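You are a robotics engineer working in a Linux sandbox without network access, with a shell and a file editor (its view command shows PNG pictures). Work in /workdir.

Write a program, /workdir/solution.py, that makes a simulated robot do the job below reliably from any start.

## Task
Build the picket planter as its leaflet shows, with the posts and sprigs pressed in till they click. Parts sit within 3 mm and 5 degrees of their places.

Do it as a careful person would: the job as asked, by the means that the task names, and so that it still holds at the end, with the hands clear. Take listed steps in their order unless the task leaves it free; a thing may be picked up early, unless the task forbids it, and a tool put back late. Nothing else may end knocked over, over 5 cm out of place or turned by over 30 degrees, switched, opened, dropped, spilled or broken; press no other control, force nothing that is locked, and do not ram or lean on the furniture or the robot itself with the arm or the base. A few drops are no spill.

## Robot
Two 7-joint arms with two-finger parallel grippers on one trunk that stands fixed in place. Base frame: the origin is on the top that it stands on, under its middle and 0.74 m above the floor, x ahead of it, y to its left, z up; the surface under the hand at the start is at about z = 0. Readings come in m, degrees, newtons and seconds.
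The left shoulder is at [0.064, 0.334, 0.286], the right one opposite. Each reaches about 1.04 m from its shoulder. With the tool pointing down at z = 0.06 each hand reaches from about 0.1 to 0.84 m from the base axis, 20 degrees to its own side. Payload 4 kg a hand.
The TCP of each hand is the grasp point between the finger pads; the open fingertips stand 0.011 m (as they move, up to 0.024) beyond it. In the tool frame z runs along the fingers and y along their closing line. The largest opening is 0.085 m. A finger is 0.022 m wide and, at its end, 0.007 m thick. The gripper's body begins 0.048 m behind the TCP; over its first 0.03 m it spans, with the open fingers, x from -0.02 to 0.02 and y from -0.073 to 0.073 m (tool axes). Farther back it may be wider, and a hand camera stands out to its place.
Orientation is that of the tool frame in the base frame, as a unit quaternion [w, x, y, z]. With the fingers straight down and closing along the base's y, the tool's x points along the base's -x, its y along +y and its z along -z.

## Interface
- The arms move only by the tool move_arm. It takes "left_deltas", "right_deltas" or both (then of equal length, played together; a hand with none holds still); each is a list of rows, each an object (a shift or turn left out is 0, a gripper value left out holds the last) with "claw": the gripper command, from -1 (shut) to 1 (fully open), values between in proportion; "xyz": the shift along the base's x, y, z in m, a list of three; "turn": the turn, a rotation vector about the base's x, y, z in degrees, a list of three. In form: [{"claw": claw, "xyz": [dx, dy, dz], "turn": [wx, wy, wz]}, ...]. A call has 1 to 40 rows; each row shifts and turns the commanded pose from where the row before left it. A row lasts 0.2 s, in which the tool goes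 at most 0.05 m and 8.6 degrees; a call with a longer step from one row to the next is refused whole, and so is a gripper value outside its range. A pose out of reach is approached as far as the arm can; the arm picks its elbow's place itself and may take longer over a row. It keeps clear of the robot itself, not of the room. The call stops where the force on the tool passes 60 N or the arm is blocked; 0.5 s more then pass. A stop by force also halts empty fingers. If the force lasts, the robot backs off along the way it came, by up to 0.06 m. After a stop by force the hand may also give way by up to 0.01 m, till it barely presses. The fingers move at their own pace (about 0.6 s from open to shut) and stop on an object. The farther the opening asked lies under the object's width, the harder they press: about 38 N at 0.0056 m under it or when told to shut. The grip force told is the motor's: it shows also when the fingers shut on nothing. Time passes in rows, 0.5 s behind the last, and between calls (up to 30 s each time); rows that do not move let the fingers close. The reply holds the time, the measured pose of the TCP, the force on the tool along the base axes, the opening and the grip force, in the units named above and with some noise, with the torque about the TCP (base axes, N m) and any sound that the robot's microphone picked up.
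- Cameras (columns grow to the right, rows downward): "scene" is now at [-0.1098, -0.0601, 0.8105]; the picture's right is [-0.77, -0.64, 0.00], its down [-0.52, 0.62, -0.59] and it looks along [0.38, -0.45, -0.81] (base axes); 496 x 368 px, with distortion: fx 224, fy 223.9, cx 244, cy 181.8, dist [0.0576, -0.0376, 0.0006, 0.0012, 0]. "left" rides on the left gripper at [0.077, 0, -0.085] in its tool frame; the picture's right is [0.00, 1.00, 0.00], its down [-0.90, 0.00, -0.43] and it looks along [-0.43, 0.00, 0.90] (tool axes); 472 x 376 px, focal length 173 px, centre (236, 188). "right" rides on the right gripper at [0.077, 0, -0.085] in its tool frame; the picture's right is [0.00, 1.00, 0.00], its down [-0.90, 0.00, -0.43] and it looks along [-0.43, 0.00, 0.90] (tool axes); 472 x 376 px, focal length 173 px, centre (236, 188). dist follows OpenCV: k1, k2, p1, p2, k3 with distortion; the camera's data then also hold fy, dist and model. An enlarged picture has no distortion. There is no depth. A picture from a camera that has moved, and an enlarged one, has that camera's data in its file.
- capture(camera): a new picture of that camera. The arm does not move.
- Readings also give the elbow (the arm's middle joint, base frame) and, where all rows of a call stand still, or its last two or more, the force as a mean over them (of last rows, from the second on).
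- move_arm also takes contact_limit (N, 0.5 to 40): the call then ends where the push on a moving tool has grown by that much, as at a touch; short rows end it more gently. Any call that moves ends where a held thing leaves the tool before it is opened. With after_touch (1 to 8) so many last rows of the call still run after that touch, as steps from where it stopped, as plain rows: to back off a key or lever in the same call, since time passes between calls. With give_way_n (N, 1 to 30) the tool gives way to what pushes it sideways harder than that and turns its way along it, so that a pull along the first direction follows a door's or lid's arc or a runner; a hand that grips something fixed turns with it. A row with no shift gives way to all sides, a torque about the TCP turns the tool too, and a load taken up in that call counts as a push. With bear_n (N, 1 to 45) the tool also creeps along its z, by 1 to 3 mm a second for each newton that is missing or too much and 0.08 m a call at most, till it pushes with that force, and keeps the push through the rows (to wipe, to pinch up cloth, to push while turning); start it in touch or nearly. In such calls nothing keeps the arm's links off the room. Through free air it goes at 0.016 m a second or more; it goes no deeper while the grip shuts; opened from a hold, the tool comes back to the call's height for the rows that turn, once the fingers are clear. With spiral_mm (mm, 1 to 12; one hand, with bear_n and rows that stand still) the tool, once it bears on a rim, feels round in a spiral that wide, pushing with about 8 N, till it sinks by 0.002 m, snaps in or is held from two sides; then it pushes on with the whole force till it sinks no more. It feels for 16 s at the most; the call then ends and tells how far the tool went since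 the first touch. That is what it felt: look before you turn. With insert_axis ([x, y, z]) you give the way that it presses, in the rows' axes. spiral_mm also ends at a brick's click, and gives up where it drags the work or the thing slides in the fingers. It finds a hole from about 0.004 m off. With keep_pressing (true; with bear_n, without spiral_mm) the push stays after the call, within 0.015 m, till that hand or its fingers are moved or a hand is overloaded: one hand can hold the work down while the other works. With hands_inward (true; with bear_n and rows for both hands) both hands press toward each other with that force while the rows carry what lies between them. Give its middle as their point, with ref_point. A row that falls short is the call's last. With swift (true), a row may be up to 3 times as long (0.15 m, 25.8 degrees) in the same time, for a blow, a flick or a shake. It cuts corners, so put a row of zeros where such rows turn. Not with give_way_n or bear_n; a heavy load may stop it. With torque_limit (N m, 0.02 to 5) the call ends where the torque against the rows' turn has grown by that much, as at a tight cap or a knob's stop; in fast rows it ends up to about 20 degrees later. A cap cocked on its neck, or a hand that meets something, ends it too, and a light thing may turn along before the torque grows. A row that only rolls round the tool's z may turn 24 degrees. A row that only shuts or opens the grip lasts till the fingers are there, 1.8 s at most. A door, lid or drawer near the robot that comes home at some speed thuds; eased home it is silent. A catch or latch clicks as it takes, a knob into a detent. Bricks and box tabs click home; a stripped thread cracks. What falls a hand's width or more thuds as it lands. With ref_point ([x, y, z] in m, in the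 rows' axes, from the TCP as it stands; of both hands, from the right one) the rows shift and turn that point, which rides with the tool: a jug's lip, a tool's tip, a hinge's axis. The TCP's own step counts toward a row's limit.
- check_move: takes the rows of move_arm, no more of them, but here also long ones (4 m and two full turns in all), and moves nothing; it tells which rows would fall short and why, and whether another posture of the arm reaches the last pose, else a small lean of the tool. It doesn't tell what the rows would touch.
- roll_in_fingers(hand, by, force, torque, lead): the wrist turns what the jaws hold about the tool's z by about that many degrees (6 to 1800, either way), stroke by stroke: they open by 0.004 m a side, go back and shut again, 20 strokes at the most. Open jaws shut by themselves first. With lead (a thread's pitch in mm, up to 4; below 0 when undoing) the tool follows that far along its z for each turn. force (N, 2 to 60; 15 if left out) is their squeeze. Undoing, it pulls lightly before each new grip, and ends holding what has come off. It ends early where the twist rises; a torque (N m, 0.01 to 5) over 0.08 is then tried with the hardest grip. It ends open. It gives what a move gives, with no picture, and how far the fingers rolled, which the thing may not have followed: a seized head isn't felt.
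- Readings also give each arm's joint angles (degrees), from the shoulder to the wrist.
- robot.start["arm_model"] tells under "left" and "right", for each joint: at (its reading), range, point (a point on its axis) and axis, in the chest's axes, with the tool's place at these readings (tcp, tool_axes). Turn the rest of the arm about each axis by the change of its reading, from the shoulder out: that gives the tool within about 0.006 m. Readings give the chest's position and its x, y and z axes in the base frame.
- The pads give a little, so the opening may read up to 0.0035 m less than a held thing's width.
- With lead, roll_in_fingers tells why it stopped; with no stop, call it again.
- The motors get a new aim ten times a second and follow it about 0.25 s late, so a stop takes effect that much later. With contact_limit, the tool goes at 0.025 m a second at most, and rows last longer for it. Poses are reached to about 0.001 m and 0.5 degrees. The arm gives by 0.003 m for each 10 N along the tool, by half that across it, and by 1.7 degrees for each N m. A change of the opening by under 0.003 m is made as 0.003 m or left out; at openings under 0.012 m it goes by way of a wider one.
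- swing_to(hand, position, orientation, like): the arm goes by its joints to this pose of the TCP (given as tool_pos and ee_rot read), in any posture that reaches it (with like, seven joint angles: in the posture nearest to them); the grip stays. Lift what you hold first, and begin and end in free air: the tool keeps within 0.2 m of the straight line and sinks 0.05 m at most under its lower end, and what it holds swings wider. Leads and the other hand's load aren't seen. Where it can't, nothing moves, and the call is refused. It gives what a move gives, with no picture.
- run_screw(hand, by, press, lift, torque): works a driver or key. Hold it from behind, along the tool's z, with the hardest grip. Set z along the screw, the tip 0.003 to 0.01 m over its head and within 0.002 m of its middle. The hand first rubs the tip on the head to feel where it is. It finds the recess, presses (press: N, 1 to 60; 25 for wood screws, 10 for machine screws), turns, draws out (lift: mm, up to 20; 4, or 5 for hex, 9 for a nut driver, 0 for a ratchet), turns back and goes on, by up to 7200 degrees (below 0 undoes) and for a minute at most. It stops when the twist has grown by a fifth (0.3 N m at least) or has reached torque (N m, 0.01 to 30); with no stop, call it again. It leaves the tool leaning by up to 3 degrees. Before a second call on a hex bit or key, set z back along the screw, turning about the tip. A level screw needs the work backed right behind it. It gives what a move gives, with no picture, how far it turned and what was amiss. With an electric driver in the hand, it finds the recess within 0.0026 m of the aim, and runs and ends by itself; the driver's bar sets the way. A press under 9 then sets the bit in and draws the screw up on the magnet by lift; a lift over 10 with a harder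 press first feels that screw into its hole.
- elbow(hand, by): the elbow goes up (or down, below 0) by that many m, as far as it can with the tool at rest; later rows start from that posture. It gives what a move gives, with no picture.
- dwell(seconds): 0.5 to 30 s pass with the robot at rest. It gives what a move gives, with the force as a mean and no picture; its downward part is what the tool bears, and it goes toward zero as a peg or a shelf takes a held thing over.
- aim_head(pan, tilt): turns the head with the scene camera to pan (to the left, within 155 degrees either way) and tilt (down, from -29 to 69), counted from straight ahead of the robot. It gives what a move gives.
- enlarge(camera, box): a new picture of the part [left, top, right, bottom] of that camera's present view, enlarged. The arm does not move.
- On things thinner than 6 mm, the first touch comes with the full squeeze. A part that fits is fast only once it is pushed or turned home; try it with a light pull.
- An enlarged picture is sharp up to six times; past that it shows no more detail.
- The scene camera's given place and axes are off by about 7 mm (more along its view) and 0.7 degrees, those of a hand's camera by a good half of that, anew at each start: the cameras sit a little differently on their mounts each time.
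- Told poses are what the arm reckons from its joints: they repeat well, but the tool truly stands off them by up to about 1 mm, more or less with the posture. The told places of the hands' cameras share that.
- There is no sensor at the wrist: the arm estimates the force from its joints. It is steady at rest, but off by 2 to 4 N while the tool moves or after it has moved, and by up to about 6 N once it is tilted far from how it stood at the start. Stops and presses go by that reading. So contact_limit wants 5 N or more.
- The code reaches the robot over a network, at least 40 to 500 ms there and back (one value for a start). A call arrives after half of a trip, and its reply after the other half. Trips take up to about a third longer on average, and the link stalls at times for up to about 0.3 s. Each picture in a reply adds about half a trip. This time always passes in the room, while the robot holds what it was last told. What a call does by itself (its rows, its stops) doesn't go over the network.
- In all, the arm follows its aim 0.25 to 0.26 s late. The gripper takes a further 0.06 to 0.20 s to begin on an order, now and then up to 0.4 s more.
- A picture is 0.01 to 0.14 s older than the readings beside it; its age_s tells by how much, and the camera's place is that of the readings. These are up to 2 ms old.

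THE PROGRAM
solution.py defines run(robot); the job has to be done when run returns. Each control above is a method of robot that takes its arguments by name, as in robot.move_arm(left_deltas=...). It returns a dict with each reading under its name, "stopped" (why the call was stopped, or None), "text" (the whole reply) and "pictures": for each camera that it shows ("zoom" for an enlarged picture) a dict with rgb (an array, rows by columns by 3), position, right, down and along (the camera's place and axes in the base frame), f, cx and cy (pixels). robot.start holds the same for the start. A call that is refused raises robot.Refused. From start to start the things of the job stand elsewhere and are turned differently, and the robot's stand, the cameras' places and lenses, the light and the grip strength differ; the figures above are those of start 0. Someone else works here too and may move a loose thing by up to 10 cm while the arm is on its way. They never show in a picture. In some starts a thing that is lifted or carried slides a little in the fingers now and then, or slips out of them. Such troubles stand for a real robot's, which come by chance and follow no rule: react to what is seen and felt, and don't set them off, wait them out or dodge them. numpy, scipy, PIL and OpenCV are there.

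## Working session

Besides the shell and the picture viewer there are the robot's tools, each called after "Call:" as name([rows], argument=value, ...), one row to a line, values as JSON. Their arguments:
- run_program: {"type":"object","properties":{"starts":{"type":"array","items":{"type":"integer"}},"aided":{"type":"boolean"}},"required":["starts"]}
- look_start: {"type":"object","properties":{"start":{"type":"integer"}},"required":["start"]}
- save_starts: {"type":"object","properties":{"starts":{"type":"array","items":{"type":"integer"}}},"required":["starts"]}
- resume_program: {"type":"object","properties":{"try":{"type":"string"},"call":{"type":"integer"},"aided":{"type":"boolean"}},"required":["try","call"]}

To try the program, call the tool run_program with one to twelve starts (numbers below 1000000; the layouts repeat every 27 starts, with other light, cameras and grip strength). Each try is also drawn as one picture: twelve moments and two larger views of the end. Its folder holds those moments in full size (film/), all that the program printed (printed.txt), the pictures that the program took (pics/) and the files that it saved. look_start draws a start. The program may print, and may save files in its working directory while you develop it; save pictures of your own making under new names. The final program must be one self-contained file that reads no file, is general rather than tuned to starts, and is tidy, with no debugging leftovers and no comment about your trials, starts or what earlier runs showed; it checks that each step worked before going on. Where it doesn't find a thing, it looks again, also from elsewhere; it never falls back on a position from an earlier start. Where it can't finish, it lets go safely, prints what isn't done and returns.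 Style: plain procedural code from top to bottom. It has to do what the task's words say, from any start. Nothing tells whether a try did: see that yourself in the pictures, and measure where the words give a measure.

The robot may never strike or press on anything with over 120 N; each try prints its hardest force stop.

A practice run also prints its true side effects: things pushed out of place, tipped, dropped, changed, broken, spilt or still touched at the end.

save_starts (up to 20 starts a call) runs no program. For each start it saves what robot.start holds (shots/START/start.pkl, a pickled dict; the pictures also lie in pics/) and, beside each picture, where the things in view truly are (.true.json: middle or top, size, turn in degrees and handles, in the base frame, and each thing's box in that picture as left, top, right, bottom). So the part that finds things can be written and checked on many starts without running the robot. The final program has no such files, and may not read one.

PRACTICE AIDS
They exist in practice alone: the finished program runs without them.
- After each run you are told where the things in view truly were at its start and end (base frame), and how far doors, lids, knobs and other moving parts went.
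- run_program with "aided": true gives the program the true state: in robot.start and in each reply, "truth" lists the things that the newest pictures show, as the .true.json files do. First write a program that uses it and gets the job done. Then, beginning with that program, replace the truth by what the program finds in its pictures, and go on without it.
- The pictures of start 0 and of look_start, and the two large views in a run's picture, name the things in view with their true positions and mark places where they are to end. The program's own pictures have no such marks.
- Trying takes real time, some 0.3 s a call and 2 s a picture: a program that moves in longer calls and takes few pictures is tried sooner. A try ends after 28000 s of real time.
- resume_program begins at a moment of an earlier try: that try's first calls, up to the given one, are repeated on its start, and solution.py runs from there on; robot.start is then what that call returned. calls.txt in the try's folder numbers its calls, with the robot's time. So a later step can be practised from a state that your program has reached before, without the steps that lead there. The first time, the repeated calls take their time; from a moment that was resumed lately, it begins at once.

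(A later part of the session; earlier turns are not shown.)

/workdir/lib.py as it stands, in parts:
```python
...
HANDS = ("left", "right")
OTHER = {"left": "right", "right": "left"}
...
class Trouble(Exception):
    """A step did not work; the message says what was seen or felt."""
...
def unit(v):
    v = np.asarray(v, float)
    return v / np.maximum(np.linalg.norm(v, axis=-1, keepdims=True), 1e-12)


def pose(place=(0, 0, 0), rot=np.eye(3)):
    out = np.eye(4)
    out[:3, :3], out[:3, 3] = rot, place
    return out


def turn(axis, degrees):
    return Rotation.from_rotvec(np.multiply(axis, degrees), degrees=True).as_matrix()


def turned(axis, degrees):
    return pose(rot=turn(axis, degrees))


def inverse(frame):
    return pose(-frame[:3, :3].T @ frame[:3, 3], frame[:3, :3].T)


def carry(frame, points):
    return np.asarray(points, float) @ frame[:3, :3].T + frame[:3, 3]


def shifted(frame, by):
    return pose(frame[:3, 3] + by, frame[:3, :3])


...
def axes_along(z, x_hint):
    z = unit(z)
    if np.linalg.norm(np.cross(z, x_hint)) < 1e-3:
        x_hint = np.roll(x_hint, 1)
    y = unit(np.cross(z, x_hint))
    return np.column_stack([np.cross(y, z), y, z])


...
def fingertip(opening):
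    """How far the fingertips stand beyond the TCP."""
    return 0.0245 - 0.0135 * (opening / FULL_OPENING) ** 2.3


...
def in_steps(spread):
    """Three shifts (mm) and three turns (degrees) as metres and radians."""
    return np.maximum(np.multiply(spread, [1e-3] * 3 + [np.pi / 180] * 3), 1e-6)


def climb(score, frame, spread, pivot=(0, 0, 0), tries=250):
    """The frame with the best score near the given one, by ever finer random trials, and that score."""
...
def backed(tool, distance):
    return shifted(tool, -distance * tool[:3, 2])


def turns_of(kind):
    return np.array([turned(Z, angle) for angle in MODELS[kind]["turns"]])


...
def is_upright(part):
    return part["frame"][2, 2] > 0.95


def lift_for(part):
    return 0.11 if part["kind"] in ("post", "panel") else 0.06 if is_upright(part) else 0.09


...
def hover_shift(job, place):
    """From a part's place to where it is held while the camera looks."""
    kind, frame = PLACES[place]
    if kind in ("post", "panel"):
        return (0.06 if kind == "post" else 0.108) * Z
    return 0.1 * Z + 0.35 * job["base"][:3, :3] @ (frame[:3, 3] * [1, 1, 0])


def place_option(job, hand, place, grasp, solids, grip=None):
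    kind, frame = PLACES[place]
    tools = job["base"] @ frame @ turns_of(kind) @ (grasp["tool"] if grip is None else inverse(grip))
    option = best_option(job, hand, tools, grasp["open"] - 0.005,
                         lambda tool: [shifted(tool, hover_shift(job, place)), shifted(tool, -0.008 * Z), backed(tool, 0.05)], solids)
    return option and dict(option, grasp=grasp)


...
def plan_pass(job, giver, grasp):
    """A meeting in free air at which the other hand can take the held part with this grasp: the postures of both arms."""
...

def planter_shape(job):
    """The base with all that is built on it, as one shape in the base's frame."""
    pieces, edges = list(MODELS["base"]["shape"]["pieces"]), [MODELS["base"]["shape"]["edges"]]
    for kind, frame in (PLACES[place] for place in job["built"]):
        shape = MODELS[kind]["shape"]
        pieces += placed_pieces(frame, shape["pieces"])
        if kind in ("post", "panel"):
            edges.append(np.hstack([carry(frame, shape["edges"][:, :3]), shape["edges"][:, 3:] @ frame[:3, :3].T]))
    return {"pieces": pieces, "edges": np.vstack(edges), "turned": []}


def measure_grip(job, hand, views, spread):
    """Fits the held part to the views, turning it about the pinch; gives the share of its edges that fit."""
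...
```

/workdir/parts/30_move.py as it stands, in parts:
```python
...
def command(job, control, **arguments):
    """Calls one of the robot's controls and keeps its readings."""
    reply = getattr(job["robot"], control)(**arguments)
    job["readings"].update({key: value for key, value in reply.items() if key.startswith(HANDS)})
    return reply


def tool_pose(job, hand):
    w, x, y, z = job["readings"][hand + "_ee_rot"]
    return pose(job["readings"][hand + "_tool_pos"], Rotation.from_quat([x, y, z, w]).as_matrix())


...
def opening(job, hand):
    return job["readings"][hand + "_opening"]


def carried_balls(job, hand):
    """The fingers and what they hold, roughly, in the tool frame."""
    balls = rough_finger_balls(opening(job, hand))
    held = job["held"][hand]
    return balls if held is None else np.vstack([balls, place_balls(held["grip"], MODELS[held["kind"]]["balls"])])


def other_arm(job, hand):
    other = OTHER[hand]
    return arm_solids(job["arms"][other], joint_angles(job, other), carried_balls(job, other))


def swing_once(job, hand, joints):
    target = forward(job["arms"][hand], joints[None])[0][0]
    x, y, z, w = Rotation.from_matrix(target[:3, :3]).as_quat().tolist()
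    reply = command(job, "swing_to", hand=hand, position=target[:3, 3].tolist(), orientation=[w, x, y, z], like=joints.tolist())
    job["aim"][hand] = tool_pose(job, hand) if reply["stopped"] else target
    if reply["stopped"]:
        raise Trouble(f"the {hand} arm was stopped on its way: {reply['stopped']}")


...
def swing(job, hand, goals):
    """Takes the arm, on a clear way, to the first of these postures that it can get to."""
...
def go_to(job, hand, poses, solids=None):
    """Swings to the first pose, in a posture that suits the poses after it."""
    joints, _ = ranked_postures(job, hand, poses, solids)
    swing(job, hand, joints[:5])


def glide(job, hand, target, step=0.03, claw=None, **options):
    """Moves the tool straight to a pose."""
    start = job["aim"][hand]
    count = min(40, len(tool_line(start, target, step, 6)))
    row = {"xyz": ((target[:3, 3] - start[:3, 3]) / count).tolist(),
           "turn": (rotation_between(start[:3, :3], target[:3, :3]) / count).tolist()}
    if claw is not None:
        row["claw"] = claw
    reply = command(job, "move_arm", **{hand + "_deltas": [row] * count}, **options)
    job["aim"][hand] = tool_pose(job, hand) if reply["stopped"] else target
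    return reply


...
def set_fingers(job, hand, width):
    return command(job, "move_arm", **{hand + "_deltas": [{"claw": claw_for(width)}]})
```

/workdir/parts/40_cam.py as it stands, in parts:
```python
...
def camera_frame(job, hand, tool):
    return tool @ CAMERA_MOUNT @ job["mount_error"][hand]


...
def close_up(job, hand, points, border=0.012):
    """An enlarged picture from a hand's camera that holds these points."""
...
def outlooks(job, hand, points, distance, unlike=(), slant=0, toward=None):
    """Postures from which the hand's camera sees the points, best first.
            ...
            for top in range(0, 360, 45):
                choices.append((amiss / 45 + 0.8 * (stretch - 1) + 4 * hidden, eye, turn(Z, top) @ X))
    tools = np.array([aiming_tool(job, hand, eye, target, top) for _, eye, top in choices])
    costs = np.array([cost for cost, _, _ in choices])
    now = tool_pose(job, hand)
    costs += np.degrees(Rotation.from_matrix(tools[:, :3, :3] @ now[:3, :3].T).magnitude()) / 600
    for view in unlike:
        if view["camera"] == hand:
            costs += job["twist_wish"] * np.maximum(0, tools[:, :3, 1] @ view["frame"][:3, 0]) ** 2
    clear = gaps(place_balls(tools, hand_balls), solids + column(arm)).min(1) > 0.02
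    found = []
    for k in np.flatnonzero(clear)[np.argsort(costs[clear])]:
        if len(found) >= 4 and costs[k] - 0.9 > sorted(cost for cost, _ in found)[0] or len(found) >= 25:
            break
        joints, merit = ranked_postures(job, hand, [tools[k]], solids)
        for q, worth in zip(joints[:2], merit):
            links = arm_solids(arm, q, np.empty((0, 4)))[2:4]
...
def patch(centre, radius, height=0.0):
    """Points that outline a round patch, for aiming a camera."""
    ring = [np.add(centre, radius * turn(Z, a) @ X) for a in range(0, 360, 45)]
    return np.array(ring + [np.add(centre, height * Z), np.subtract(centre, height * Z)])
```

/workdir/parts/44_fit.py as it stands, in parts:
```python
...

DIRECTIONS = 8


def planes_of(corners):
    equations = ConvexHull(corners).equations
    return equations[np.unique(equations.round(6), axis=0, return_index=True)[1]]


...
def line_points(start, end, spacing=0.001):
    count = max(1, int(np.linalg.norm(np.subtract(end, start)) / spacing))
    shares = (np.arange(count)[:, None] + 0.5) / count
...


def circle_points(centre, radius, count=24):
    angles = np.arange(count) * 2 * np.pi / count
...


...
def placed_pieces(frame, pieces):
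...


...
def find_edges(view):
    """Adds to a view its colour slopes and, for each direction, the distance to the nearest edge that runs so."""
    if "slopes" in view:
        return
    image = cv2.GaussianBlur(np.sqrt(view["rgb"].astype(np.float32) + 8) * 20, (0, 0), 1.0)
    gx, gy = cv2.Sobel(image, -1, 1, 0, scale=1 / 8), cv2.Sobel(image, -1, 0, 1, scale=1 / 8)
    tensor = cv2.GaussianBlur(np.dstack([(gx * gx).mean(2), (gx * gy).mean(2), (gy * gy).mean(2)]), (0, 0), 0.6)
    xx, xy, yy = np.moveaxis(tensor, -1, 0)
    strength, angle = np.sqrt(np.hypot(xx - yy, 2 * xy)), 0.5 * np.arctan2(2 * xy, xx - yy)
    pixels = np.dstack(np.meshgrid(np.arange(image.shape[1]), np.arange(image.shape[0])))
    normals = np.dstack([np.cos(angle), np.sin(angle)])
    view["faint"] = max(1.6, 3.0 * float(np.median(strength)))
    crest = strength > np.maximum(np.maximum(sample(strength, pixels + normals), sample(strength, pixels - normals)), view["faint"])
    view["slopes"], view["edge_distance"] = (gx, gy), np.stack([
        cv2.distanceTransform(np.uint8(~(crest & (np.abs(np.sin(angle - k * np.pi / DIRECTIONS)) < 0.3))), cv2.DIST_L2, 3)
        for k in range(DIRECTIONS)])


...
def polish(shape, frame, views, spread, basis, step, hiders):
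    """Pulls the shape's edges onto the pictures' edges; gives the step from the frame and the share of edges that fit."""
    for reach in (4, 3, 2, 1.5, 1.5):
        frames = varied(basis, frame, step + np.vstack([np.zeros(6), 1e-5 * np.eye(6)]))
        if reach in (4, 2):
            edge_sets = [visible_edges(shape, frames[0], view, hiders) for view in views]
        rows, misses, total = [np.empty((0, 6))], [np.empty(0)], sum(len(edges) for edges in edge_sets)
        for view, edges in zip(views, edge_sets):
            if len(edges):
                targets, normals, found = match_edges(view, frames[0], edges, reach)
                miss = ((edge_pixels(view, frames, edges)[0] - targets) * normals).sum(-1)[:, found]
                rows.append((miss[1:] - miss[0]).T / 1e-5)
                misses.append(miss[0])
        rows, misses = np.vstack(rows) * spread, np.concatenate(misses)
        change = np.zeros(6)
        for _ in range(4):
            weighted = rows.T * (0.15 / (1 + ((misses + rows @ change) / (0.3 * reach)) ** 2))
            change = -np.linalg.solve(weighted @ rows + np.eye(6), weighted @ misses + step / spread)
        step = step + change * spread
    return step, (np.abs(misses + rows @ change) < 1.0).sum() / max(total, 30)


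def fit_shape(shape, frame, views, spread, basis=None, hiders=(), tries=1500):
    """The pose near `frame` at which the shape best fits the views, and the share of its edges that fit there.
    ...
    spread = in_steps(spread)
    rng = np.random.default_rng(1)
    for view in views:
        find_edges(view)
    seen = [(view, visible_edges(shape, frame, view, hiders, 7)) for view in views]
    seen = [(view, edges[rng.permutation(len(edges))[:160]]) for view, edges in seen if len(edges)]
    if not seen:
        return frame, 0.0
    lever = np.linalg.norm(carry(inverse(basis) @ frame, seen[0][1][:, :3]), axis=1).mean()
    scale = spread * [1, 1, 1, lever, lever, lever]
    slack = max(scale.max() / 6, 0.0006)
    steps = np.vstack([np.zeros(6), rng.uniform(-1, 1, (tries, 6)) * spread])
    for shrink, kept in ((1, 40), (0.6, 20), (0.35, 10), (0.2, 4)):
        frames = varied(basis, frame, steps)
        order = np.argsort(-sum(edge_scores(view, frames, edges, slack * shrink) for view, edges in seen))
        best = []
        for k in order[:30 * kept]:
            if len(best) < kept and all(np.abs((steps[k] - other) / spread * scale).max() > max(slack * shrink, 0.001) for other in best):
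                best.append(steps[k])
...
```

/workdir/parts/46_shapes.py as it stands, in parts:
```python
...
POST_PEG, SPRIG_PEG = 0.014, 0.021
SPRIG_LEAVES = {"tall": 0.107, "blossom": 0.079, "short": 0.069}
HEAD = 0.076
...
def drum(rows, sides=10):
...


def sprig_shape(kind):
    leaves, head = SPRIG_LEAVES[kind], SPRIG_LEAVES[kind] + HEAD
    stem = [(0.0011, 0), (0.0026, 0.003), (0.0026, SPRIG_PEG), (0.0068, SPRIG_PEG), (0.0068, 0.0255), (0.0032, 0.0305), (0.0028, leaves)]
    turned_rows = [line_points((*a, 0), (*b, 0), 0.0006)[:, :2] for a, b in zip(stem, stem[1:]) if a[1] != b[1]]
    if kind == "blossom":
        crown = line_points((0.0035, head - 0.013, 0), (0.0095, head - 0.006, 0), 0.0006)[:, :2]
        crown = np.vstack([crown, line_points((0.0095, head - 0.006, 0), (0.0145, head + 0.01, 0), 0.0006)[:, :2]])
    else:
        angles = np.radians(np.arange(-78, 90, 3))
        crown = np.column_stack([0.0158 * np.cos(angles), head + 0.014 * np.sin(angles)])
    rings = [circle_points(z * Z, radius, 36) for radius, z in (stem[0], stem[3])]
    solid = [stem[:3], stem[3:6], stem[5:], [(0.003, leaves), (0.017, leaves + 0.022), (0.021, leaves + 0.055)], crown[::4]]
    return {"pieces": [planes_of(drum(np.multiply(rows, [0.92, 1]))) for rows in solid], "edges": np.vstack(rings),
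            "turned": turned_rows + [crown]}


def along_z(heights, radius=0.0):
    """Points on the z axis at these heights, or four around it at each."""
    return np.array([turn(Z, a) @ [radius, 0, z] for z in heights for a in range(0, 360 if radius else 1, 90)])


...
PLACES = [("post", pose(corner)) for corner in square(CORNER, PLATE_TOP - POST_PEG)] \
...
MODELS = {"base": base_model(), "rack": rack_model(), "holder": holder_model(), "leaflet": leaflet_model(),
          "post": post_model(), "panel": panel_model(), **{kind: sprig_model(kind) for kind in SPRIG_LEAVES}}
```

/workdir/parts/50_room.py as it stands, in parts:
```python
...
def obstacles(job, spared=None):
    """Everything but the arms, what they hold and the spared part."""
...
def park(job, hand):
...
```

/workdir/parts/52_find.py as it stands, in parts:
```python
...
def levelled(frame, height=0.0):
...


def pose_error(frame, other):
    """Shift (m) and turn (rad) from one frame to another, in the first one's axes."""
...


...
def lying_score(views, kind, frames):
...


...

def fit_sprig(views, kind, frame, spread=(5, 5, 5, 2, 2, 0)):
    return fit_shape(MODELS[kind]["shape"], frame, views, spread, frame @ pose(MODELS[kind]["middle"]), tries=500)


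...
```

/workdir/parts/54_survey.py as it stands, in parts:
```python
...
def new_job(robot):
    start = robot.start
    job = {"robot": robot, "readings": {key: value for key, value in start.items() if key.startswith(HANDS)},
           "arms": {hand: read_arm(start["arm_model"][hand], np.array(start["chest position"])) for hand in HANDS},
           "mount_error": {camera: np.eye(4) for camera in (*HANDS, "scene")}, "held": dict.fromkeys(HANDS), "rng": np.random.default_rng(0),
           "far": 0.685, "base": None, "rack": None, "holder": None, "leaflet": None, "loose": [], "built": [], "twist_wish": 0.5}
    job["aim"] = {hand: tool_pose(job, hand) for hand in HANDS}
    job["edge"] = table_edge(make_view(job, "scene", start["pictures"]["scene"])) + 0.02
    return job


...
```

View /workdir/v/a.png

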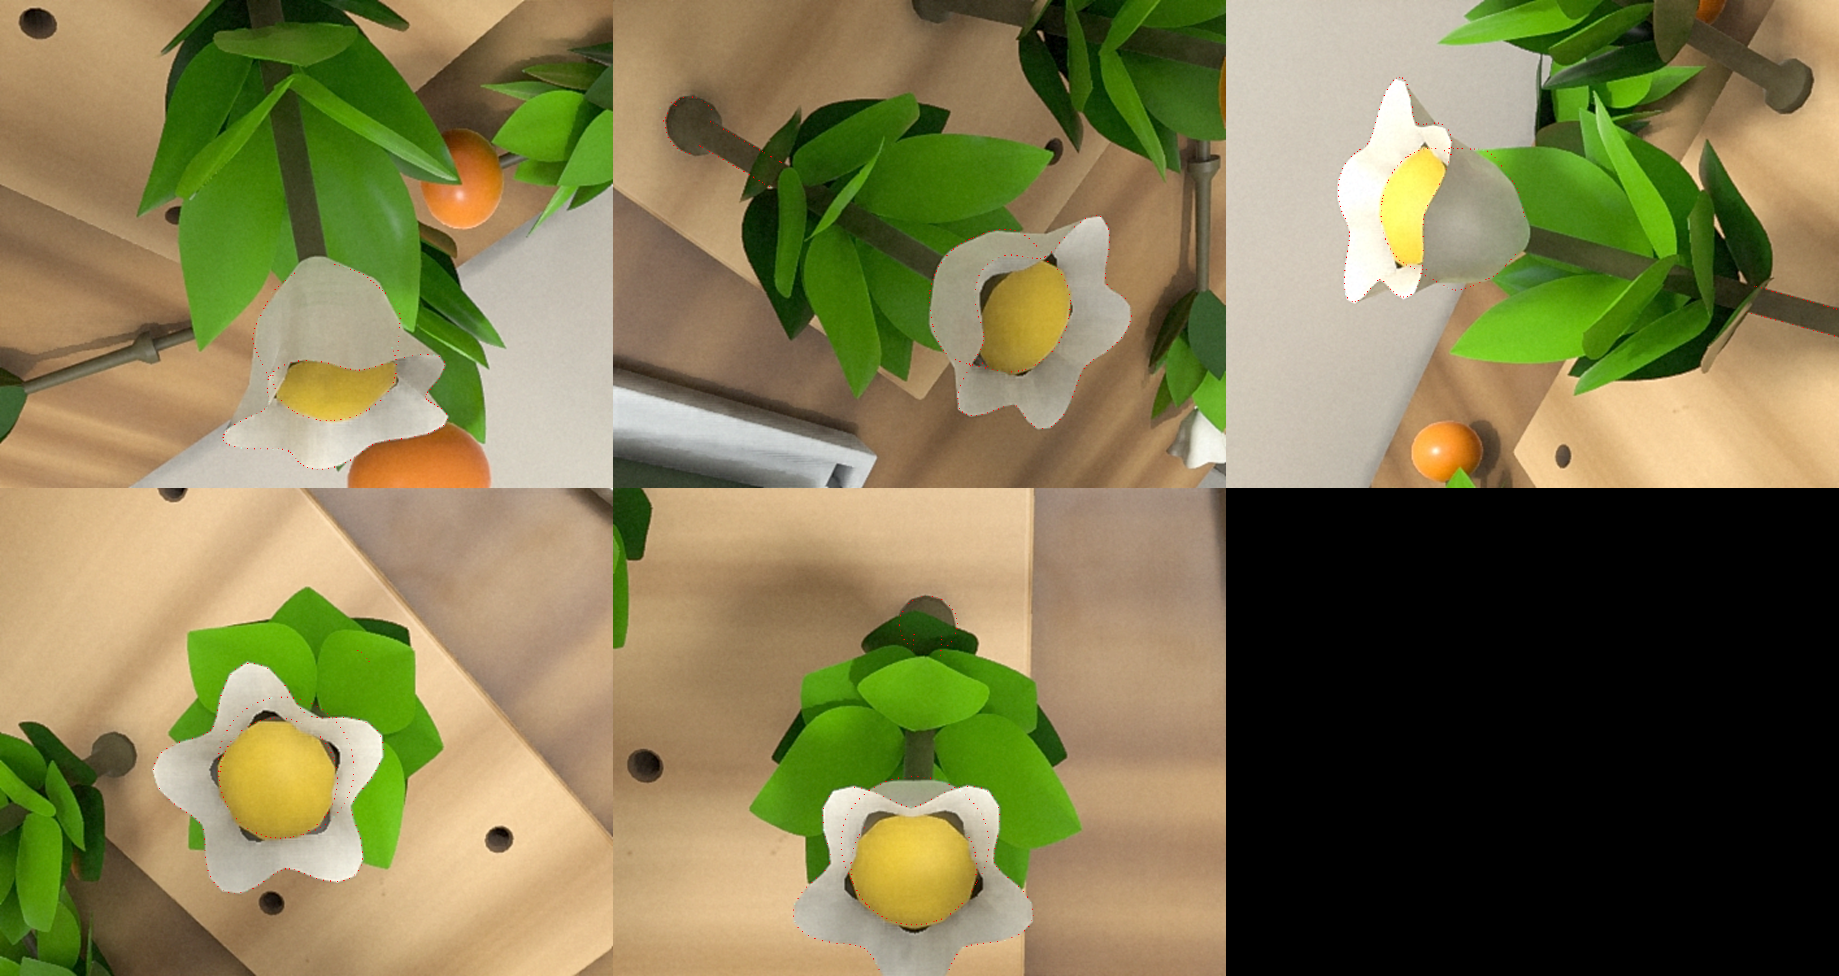

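```bash
cd /workdir && python3 - <<'EOF'
def sub(f,a,b):
    s=open(f).read(); assert s.count(a)==1,(f,a,s.count(a)); open(f,'w').write(s.replace(a,b))
f='parts/46_shapes.py'
s=open(f).read(); i=s.index('def sprig_shape'); j=s.index('def along_z')
s=s[:i]+'''def profile_through(corners):
    return [line_points((*a, 0), (*b, 0), 0.0006)[:, :2] for a, b in zip(corners, corners[1:]) if a[1] != b[1]]


def dome(radius, height, middle, lowest):
    angles = np.radians(np.arange(lowest, 90, 3))
    return np.column_stack([radius * np.cos(angles), middle + height * np.sin(angles)])


def bell_rim(height):
    angles = np.radians(np.arange(0, 360, 3))
    radii = 0.01456 + 0.00275 * np.cos(5 * angles)
    points = np.column_stack([radii * np.cos(angles), radii * np.sin(angles), np.full(len(angles), height)])
    return np.hstack([points, unit(np.roll(points, -1, 0) - np.roll(points, 1, 0))])


def sprig_shape(kind):
    leaves, head = SPRIG_LEAVES[kind], SPRIG_LEAVES[kind] + HEAD
    stem = [(0.0011, 0), (0.0026, 0.003), (0.0026, SPRIG_PEG), (0.0068, SPRIG_PEG), (0.0068, 0.0255), (0.0032, 0.0305), (0.0028, leaves)]
    edges = [circle_points(z * Z, radius, 36) for radius, z in (stem[0], stem[3])]
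    solid = [stem[:3], stem[3:6], stem[5:], [(0.003, leaves), (0.017, leaves + 0.022), (0.021, leaves + 0.055)]]
    if kind == "blossom":
        cup = [(0.0046, head - 0.0125), (0.0082, head - 0.009), (0.0104, head - 0.004)]
        crown = [np.vstack(profile_through(cup)), dome(0.0089, 0.0061, head + 0.0031, -9)]
        edges.append(bell_rim(head + 0.0102))
        solid += [cup + [(0.0105, head + 0.002)], [(0.013, head + 0.001), (0.013, head + 0.002)]]
    else:
        crown = [dome(0.0158, 0.014, head, -78)]
        solid.append(crown[0][::4])
    return {"pieces": [planes_of(drum(np.multiply(rows, [0.92, 1]))) for rows in solid], "edges": np.vstack(edges),
            "turned": profile_through(stem) + crown}


'''+s[j:]
open(f,'w').write(s)
f='parts/44_fit.py'
sub(f,"change = -np.linalg.solve(weighted @ rows + np.eye(6), weighted @ misses + step / spread)","change = -np.linalg.solve(weighted @ rows + 3 * np.eye(6), weighted @ misses + 3 * step / spread)")
sub(f,"""    lever = np.linalg.norm(carry(inverse(basis) @ frame, seen[0][1][:, :3]), axis=1).mean()
    scale = spread * [1, 1, 1, lever, lever, lever]
""","""    points = carry(inverse(basis) @ frame, np.vstack([edges[:, :3] for _, edges in seen]))
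    scale = spread * [1, 1, 1, *(np.linalg.norm(np.cross(axis, points), axis=1).mean() for axis in (X, Y, Z))]
""")
f='parts/52_find.py'
sub(f,'''def fit_sprig(views, kind, frame, spread=(5, 5, 5, 2, 2, 0)):
    return fit_shape(MODELS[kind]["shape"], frame, views, spread, frame @ pose(MODELS[kind]["middle"]), tries=500)
''','''def fit_part(views, kind, frame, spread, basis, tries=500):
    """Like fit_shape; the basis's z runs along the part. A blossom's five lobes are tried all round."""
    if kind != "blossom":
        return fit_shape(MODELS[kind]["shape"], frame, views, (*spread[:5], 0 if kind in SPRIG_LEAVES else spread[5]), basis, tries=tries)
    return max((fit_shape(MODELS[kind]["shape"], frame @ turned(Z, spin), views, (*spread[:5], 13), basis, tries=tries) for spin in (0, -24, 24)),
               key=lambda fit: fit[1])


def fit_sprig(views, kind, frame, spread=(5, 5, 5, 2, 2)):
    return fit_part(views, kind, frame, spread, frame @ pose(MODELS[kind]["middle"]))
''')
f='parts/30_move.py'
sub(f,'''key.startswith(HANDS)})
    return reply''','''key.startswith(HANDS)})
    job["clicked"] |= "snap" in str(reply.get("heard"))
    return reply''')
sub(f,'''    job["aim"][hand] = tool_pose(job, hand) if reply["stopped"] else target
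    return reply
''','''    short_by = np.linalg.norm(tool_pose(job, hand)[:3, 3] - target[:3, 3]) - 0.0004 * np.linalg.norm(force(job, hand))
    job["aim"][hand] = tool_pose(job, hand) if reply["stopped"] or short_by > 0.003 else target
    return reply


def travel(job, hand, target, step=0.03, **options):
    """Glides through free air, and checks that the tool got there."""
    reply = glide(job, hand, target, step, **options)
    if reply["stopped"] or job["aim"][hand] is not target:
        raise Trouble(f"the {hand} hand did not get through: {reply['stopped'] or 'out of reach'}")
''')
sub(f,'''def carried_balls''','''def force(job, hand):
    return np.array(job["readings"][hand + "_contact_force"])


def carried_balls''')
sub(f,'''def glide(job, hand, target, step=0.03, claw=None, **options):''','''def glide(job, hand, target, step=0.03, **options):''')
sub(f,'''    if claw is not None:
        row["claw"] = claw
''','')
sub('parts/54_survey.py','"twist_wish": 0.5}','"failed": [], "clicked": False}')
sub('parts/40_cam.py','job["twist_wish"] * np','0.5 * np')
EOF
cat > parts/70_hold.py <<'EOF'


# ---------------------------------------------------------------- looking at what a hand holds

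def holding_hand(job):
    return next((hand for hand in HANDS if job["held"][hand]), None)


def held_frame(job, hand):
    return tool_pose(job, hand) @ job["held"][hand]["grip"]


def extent(kind, frame):
    return carry(frame, MODELS[kind]["balls"][:, :3])


def following(kind, before, after):
    """The move that takes a part from one frame to another by the least turn that its symmetry allows."""
    if kind in SPRIG_LEAVES:
        return pose(after[:3, 3], axes_along(after[:3, 2], before[:3, 0])) @ inverse(before)
    return max(after @ turns_of(kind) @ inverse(before), key=np.trace)


def measure_grip(job, hand, views, slack=1.0):
    """Fits the held part to the views; gives the share of its edges that fit. Mostly it can turn about the closing line."""
    held, tool, frame = job["held"][hand], tool_pose(job, hand), held_frame(job, hand)
    pinch = carry(inverse(frame), carry(tool, (fingertip(held["grasp"]["width"]) - 0.01) * Z))
    basis = pose(carry(frame, pinch * [held["kind"] == "panel", 0, 1]), axes_along(frame[:3, 2], np.cross(tool[:3, 1], frame[:3, 2])))
    frame, share = fit_part(views, held["kind"], frame, slack * np.array([4, 3, 4, 3, 5, 3]), basis, int(600 * slack ** 2))
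    if share > GOOD_FIT:
        held["grip"] = inverse(tool) @ frame
    return share


def check_grip(job, hand, views=None):
    """Looks at how the part sits in the fingers now."""
    kind = job["held"][hand]["kind"]
    if opening(job, hand) < 0.4 * job["held"][hand]["grasp"]["width"]:
        raise Trouble(f"the {kind} has slipped out")
    views = views or [close_up(job, hand, extent(kind, held_frame(job, hand)), 0.03)]
    if measure_grip(job, hand, views) < 0.55 and measure_grip(job, hand, views, 3) <= GOOD_FIT:
        raise Trouble(f"the {kind} is not as it was in the fingers")
EOF
cat > parts/72_take.py <<'EOF'


# ---------------------------------------------------------------- picking up, passing over and laying down

def refit(part, views, reach=10):
    """Fits a loose part to new views near where it was; tells whether it was found there."""
    kind, frame = part["kind"], part["frame"]
    if kind in SPRIG_LEAVES:
        if not is_upright(part) and reach > 5:
            across = axes_along(frame[:3, 2], Z)
            start = pose(frame[:3, 3], across)
            frame = following(kind, frame, climb(lambda tried: lying_score(views, kind, tried), start, (1, reach, reach, reach, 0, 0), MODELS[kind]["middle"])[0]) @ frame
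        frame, share = fit_sprig(views, kind, frame, (5, 5, 4, 3, 3))
    else:
        frame, share = fit_shape(MODELS[kind]["shape"], frame, views, (reach, reach, 1.5, 1.5, 1.5, reach * 0.6), pose(carry(frame, MODELS[kind]["middle"])))
    if share > GOOD_FIT:
        part["frame"] = frame
    return share > GOOD_FIT


def study(job, hand, part):
    """Looks closely at a part that lies, a little from its side, and at its neighbours. Gives the view."""
    kind, middle = part["kind"], carry(part["frame"], MODELS[part["kind"]]["middle"])
    side = axes_along(Z, part["frame"][:3, 2])[:, 1]
    side = side * np.sign(side @ ((0.3, job["edge"] + 0.6, 0) - middle))
    park(job, OTHER[hand])
    swing(job, hand, [joints for _, joints in outlooks(job, hand, extent(kind, part["frame"]), 0.22, toward=Z + 0.55 * side)[:5]])
    view = close_up(job, hand, extent(kind, part["frame"]), 0.04)
    if not refit(part, [view], 14):
        raise Trouble(f"the {kind} is not where it was")
    return view


def reach_in(job, hand, tool):
    """Brings the open fingers round a part, gently."""
    travel(job, hand, backed(tool, 0.035))
    glide(job, hand, tool, 0.002, contact_limit=7)
    if np.linalg.norm(tool_pose(job, hand)[:3, 3] - tool[:3, 3]) > 0.004:
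        glide(job, hand, backed(tool, 0.07))
        raise Trouble("the fingers met something on their way to the part")


def take_hold(job, hand, kind, frame, grasp):
    set_fingers(job, hand, 0)
    if not 0.5 * grasp["width"] < opening(job, hand) < grasp["width"] + 0.005:
        set_fingers(job, hand, grasp["open"])
        glide(job, hand, backed(job["aim"][hand], 0.07))
        raise Trouble(f"the fingers did not shut on the {kind}")
    grip = inverse(tool_pose(job, hand)) @ frame
    job["held"][hand] = {"kind": kind, "grasp": grasp, "grip": shifted(grip, -carry(grip, grasp["pinch"]) * Y)}


def let_go(job, hand, back=0.07):
    """Opens the fingers a little and draws them back along their length."""
    set_fingers(job, hand, job["held"][hand]["grasp"]["open"] - 0.003)
    job["held"][hand] = None
    glide(job, hand, backed(job["aim"][hand], back), 0.015)


def pick_up(job, part, option, views):
    hand, grasp, kind, before = option["hand"], option["grasp"], part["kind"], part["frame"]
    park(job, OTHER[hand])
    set_fingers(job, hand, grasp["open"])
    job["failed"].append(option["tool"])
    go_to(job, hand, option["way"], obstacles(job, part) + other_arm(job, hand))
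    view = close_up(job, hand, extent(kind, before), 0.035)
    if not refit(part, views + [view], 5 if views else 10) or fit_share(kind, part["frame"], view) < GOOD_FIT:
        job["failed"].pop()
        raise Trouble(f"the {kind} is not where it was")
    tool = following(kind, before, part["frame"]) @ option["tool"]
    reach_in(job, hand, tool)
    take_hold(job, hand, kind, part["frame"], grasp)
    job["loose"] = [other for other in job["loose"] if other is not part]
    travel(job, hand, shifted(tool, 0.02 * Z), 0.005)
    travel(job, hand, shifted(tool, lift_for(part) * Z))
    check_grip(job, hand)
    job["failed"].pop()


def pass_over(job, giver, grasp):
    """The other hand takes the held part over, with this grasp."""
    taker, kind = OTHER[giver], job["held"][giver]["kind"]
    joints, hold = plan_pass(job, giver, grasp)
    park(job, taker)
    swing(job, giver, [joints])
    check_grip(job, giver)
    before = held_frame(job, giver)
    tool = following(kind, hold[0], before) @ hold[1]
    set_fingers(job, taker, grasp["open"])
    go_to(job, taker, [backed(tool, 0.07), tool])
    check_grip(job, giver, [close_up(job, hand, extent(kind, before), 0.03) for hand in HANDS])
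    frame = held_frame(job, giver)
    reach_in(job, taker, following(kind, before, frame) @ tool)
    take_hold(job, taker, kind, frame, grasp)
    let_go(job, giver)
    park(job, giver)
    check_grip(job, taker)


def lay_down(job, hand):
    """Lays the held part on a free spot of the table."""
    kind, option = job["held"][hand]["kind"], rest_option(job, hand)
    park(job, OTHER[hand])
    go_to(job, hand, option["way"])
    before = held_frame(job, hand)
    check_grip(job, hand)
    tool = following(kind, held_frame(job, hand), before) @ option["tool"]
    travel(job, hand, shifted(tool, 0.025 * Z))
    glide(job, hand, tool, 0.002, contact_limit=6)
    job["loose"].append({"kind": kind, "frame": held_frame(job, hand)})
    let_go(job, hand)
EOF
cat > parts/74_set.py <<'EOF'


# ---------------------------------------------------------------- setting parts in

ENTRY = {"post": POST_PEG, "panel": 0.084, **dict.fromkeys(SPRIG_LEAVES, SPRIG_PEG)}


def aim_part(job, hand, place):
    """Sees the held part and the planter in one picture; gives the tool pose at which the part is home."""
    kind, frame = PLACES[place]
    scene = np.vstack([extent(kind, held_frame(job, hand)), patch(carry(job["base"], frame[:3, 3] * [0.6, 0.6, 0] + 0.04 * Z), 0.07)])
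    view = close_up(job, hand, scene)
    check_grip(job, hand, [view])
    hiders = placed_pieces(held_frame(job, hand), MODELS[kind]["shape"]["pieces"])
    base, share = fit_shape(planter_shape(job), job["base"], [view], (5, 5, 1, 0.2, 0.2, 2), hiders=hiders, tries=500)
    if share < 0.4:
        raise Trouble("the planter is not where it was")
    job["base"] = levelled(base)
    return following(kind, held_frame(job, hand), base @ frame) @ tool_pose(job, hand)


def press(job, hand):
    """Pushes straight down, harder step by step, till the part clicks, slides in the fingers or the push is at its limit."""
    along = tool_pose(job, hand)[:3, 2]
    idle, height = force(job, hand)[2], tool_pose(job, hand)[2, 3]
    for _ in range(14):
        if job["clicked"] or force(job, hand)[2] - idle > 44 or tool_pose(job, hand)[2, 3] < height - 0.006:
            break
        if glide(job, hand, shifted(job["aim"][hand], -0.0008 * (Z + along * along[2])), 0.001)["stopped"]:
            break
    glide(job, hand, tool_pose(job, hand))


def hover(job, hand, place):
    """Brings the held part over its place. Gives the tool pose at which it is home."""
    held = job["held"][hand]
    park(job, OTHER[hand])
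    for _ in range(3):
        option = place_option(job, hand, place, held["grasp"], obstacles(job), held["grip"])
        if option is None:
            break
        go_to(job, hand, option["way"])
        home = aim_part(job, hand, place)
        if np.all(np.abs(pose_error(home, option["tool"])) < in_steps((7, 7, 7, 4, 4, 4))):
            return home
    raise Trouble(f"the {held['kind']} can't be set in as it is held")


def lower_in(job, hand, place, home):
    """Lowers the part into its place; where it lands on a rim, lifts it, looks again and tries a little aside."""
    kind, aside = PLACES[place][0], np.zeros(3)
    above = (ENTRY[kind] + 0.006) * Z
    travel(job, hand, shifted(home, max(hover_shift(job, place)[2], above[2]) * Z), 0.015)
    for attempt in range(7):
        travel(job, hand, shifted(home, above), 0.01, contact_limit=8)
        home = aim_part(job, hand, place)
        travel(job, hand, shifted(home, aside + above - 0.002 * Z))
        if kind == "panel":
            glide(job, hand, shifted(home, aside + 0.012 * Z), 0.002, contact_limit=9)
        if kind != "panel" or tool_pose(job, hand)[2, 3] < home[2, 3] + 0.014:
            glide(job, hand, shifted(home, aside - 0.004 * Z), 0.001, contact_limit=7)
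        left = tool_pose(job, hand)[2, 3] - home[2, 3]
        if left < 0.006:
            return
        line = unit(held_frame(job, hand)[:3, 3] - camera_frame(job, hand, tool_pose(job, hand))[:3, 3])
        glide(job, hand, shifted(home, aside + above), 0.01)
        aside = 0.0012 * (1 + attempt // 3) * turn(Z, 120 * attempt) @ X * (attempt > 0)
        if kind in SPRIG_LEAVES:
            aside += np.clip(left - SPRIG_PEG, -0.005, 0.005) * line / line[2] * [1, 1, 0]
    raise Trouble(f"the {kind} did not go in")


def press_from_above(job, hand, place):
    """Presses a part home with the tips of the shut fingers."""
    option = press_option(job, hand, place)
    set_fingers(job, hand, 0)
    go_to(job, hand, option["way"])
    glide(job, hand, option["way"][-1], 0.001, contact_limit=7)
    if PLACES[place][0] != "panel":
        press(job, hand)
    glide(job, hand, option["way"][0], 0.015)


def set_in(job, hand, place):
    home = hover(job, hand, place)
    job["clicked"] = False
    lower_in(job, hand, place, home)
    if PLACES[place][0] != "panel":
        press(job, hand)
    job["built"].append(place)
    let_go(job, hand, 0.06)
    if PLACES[place][0] != "panel" and not job["clicked"]:
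        press_from_above(job, hand, place)
EOF
python3 - <<'EOF'
def sub(f,a,b):
    s=open(f).read(); assert s.count(a)==1,(f,a,s.count(a)); open(f,'w').write(s.replace(a,b))
f='/workdir/parts/44_fit.py'
sub(f,"DIRECTIONS = 8\n","DIRECTIONS = 8\nGOOD_FIT = 0.33\n")
open('/workdir/parts/50_room.py','a').write('''

def planter_shape(job):
    """The base with all that is built on it, as one shape in the base's frame."""
    pieces, edges = list(MODELS["base"]["shape"]["pieces"]), [MODELS["base"]["shape"]["edges"]]
    for kind, frame in (PLACES[place] for place in job["built"]):
        shape = MODELS[kind]["shape"]
        pieces += placed_pieces(frame, shape["pieces"])
        if kind not in SPRIG_LEAVES:
            edges.append(np.hstack([carry(frame, shape["edges"][:, :3]), shape["edges"][:, 3:] @ frame[:3, :3].T]))
    return {"pieces": pieces, "edges": np.vstack(edges), "turned": []}
''')
sub('/workdir/parts/52_find.py','def fit_sprig(','''def fit_share(kind, frame, view):
    """The share of a part's edges that one view shows where this frame has them."""
    return fit_shape(MODELS[kind]["shape"], frame, [view], (1, 1, 1, 0.5, 0.5, 0.5), frame @ pose(MODELS[kind]["middle"]), tries=30)[1]


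def fit_sprig(''')
EOF
```

```text
(no output)
```

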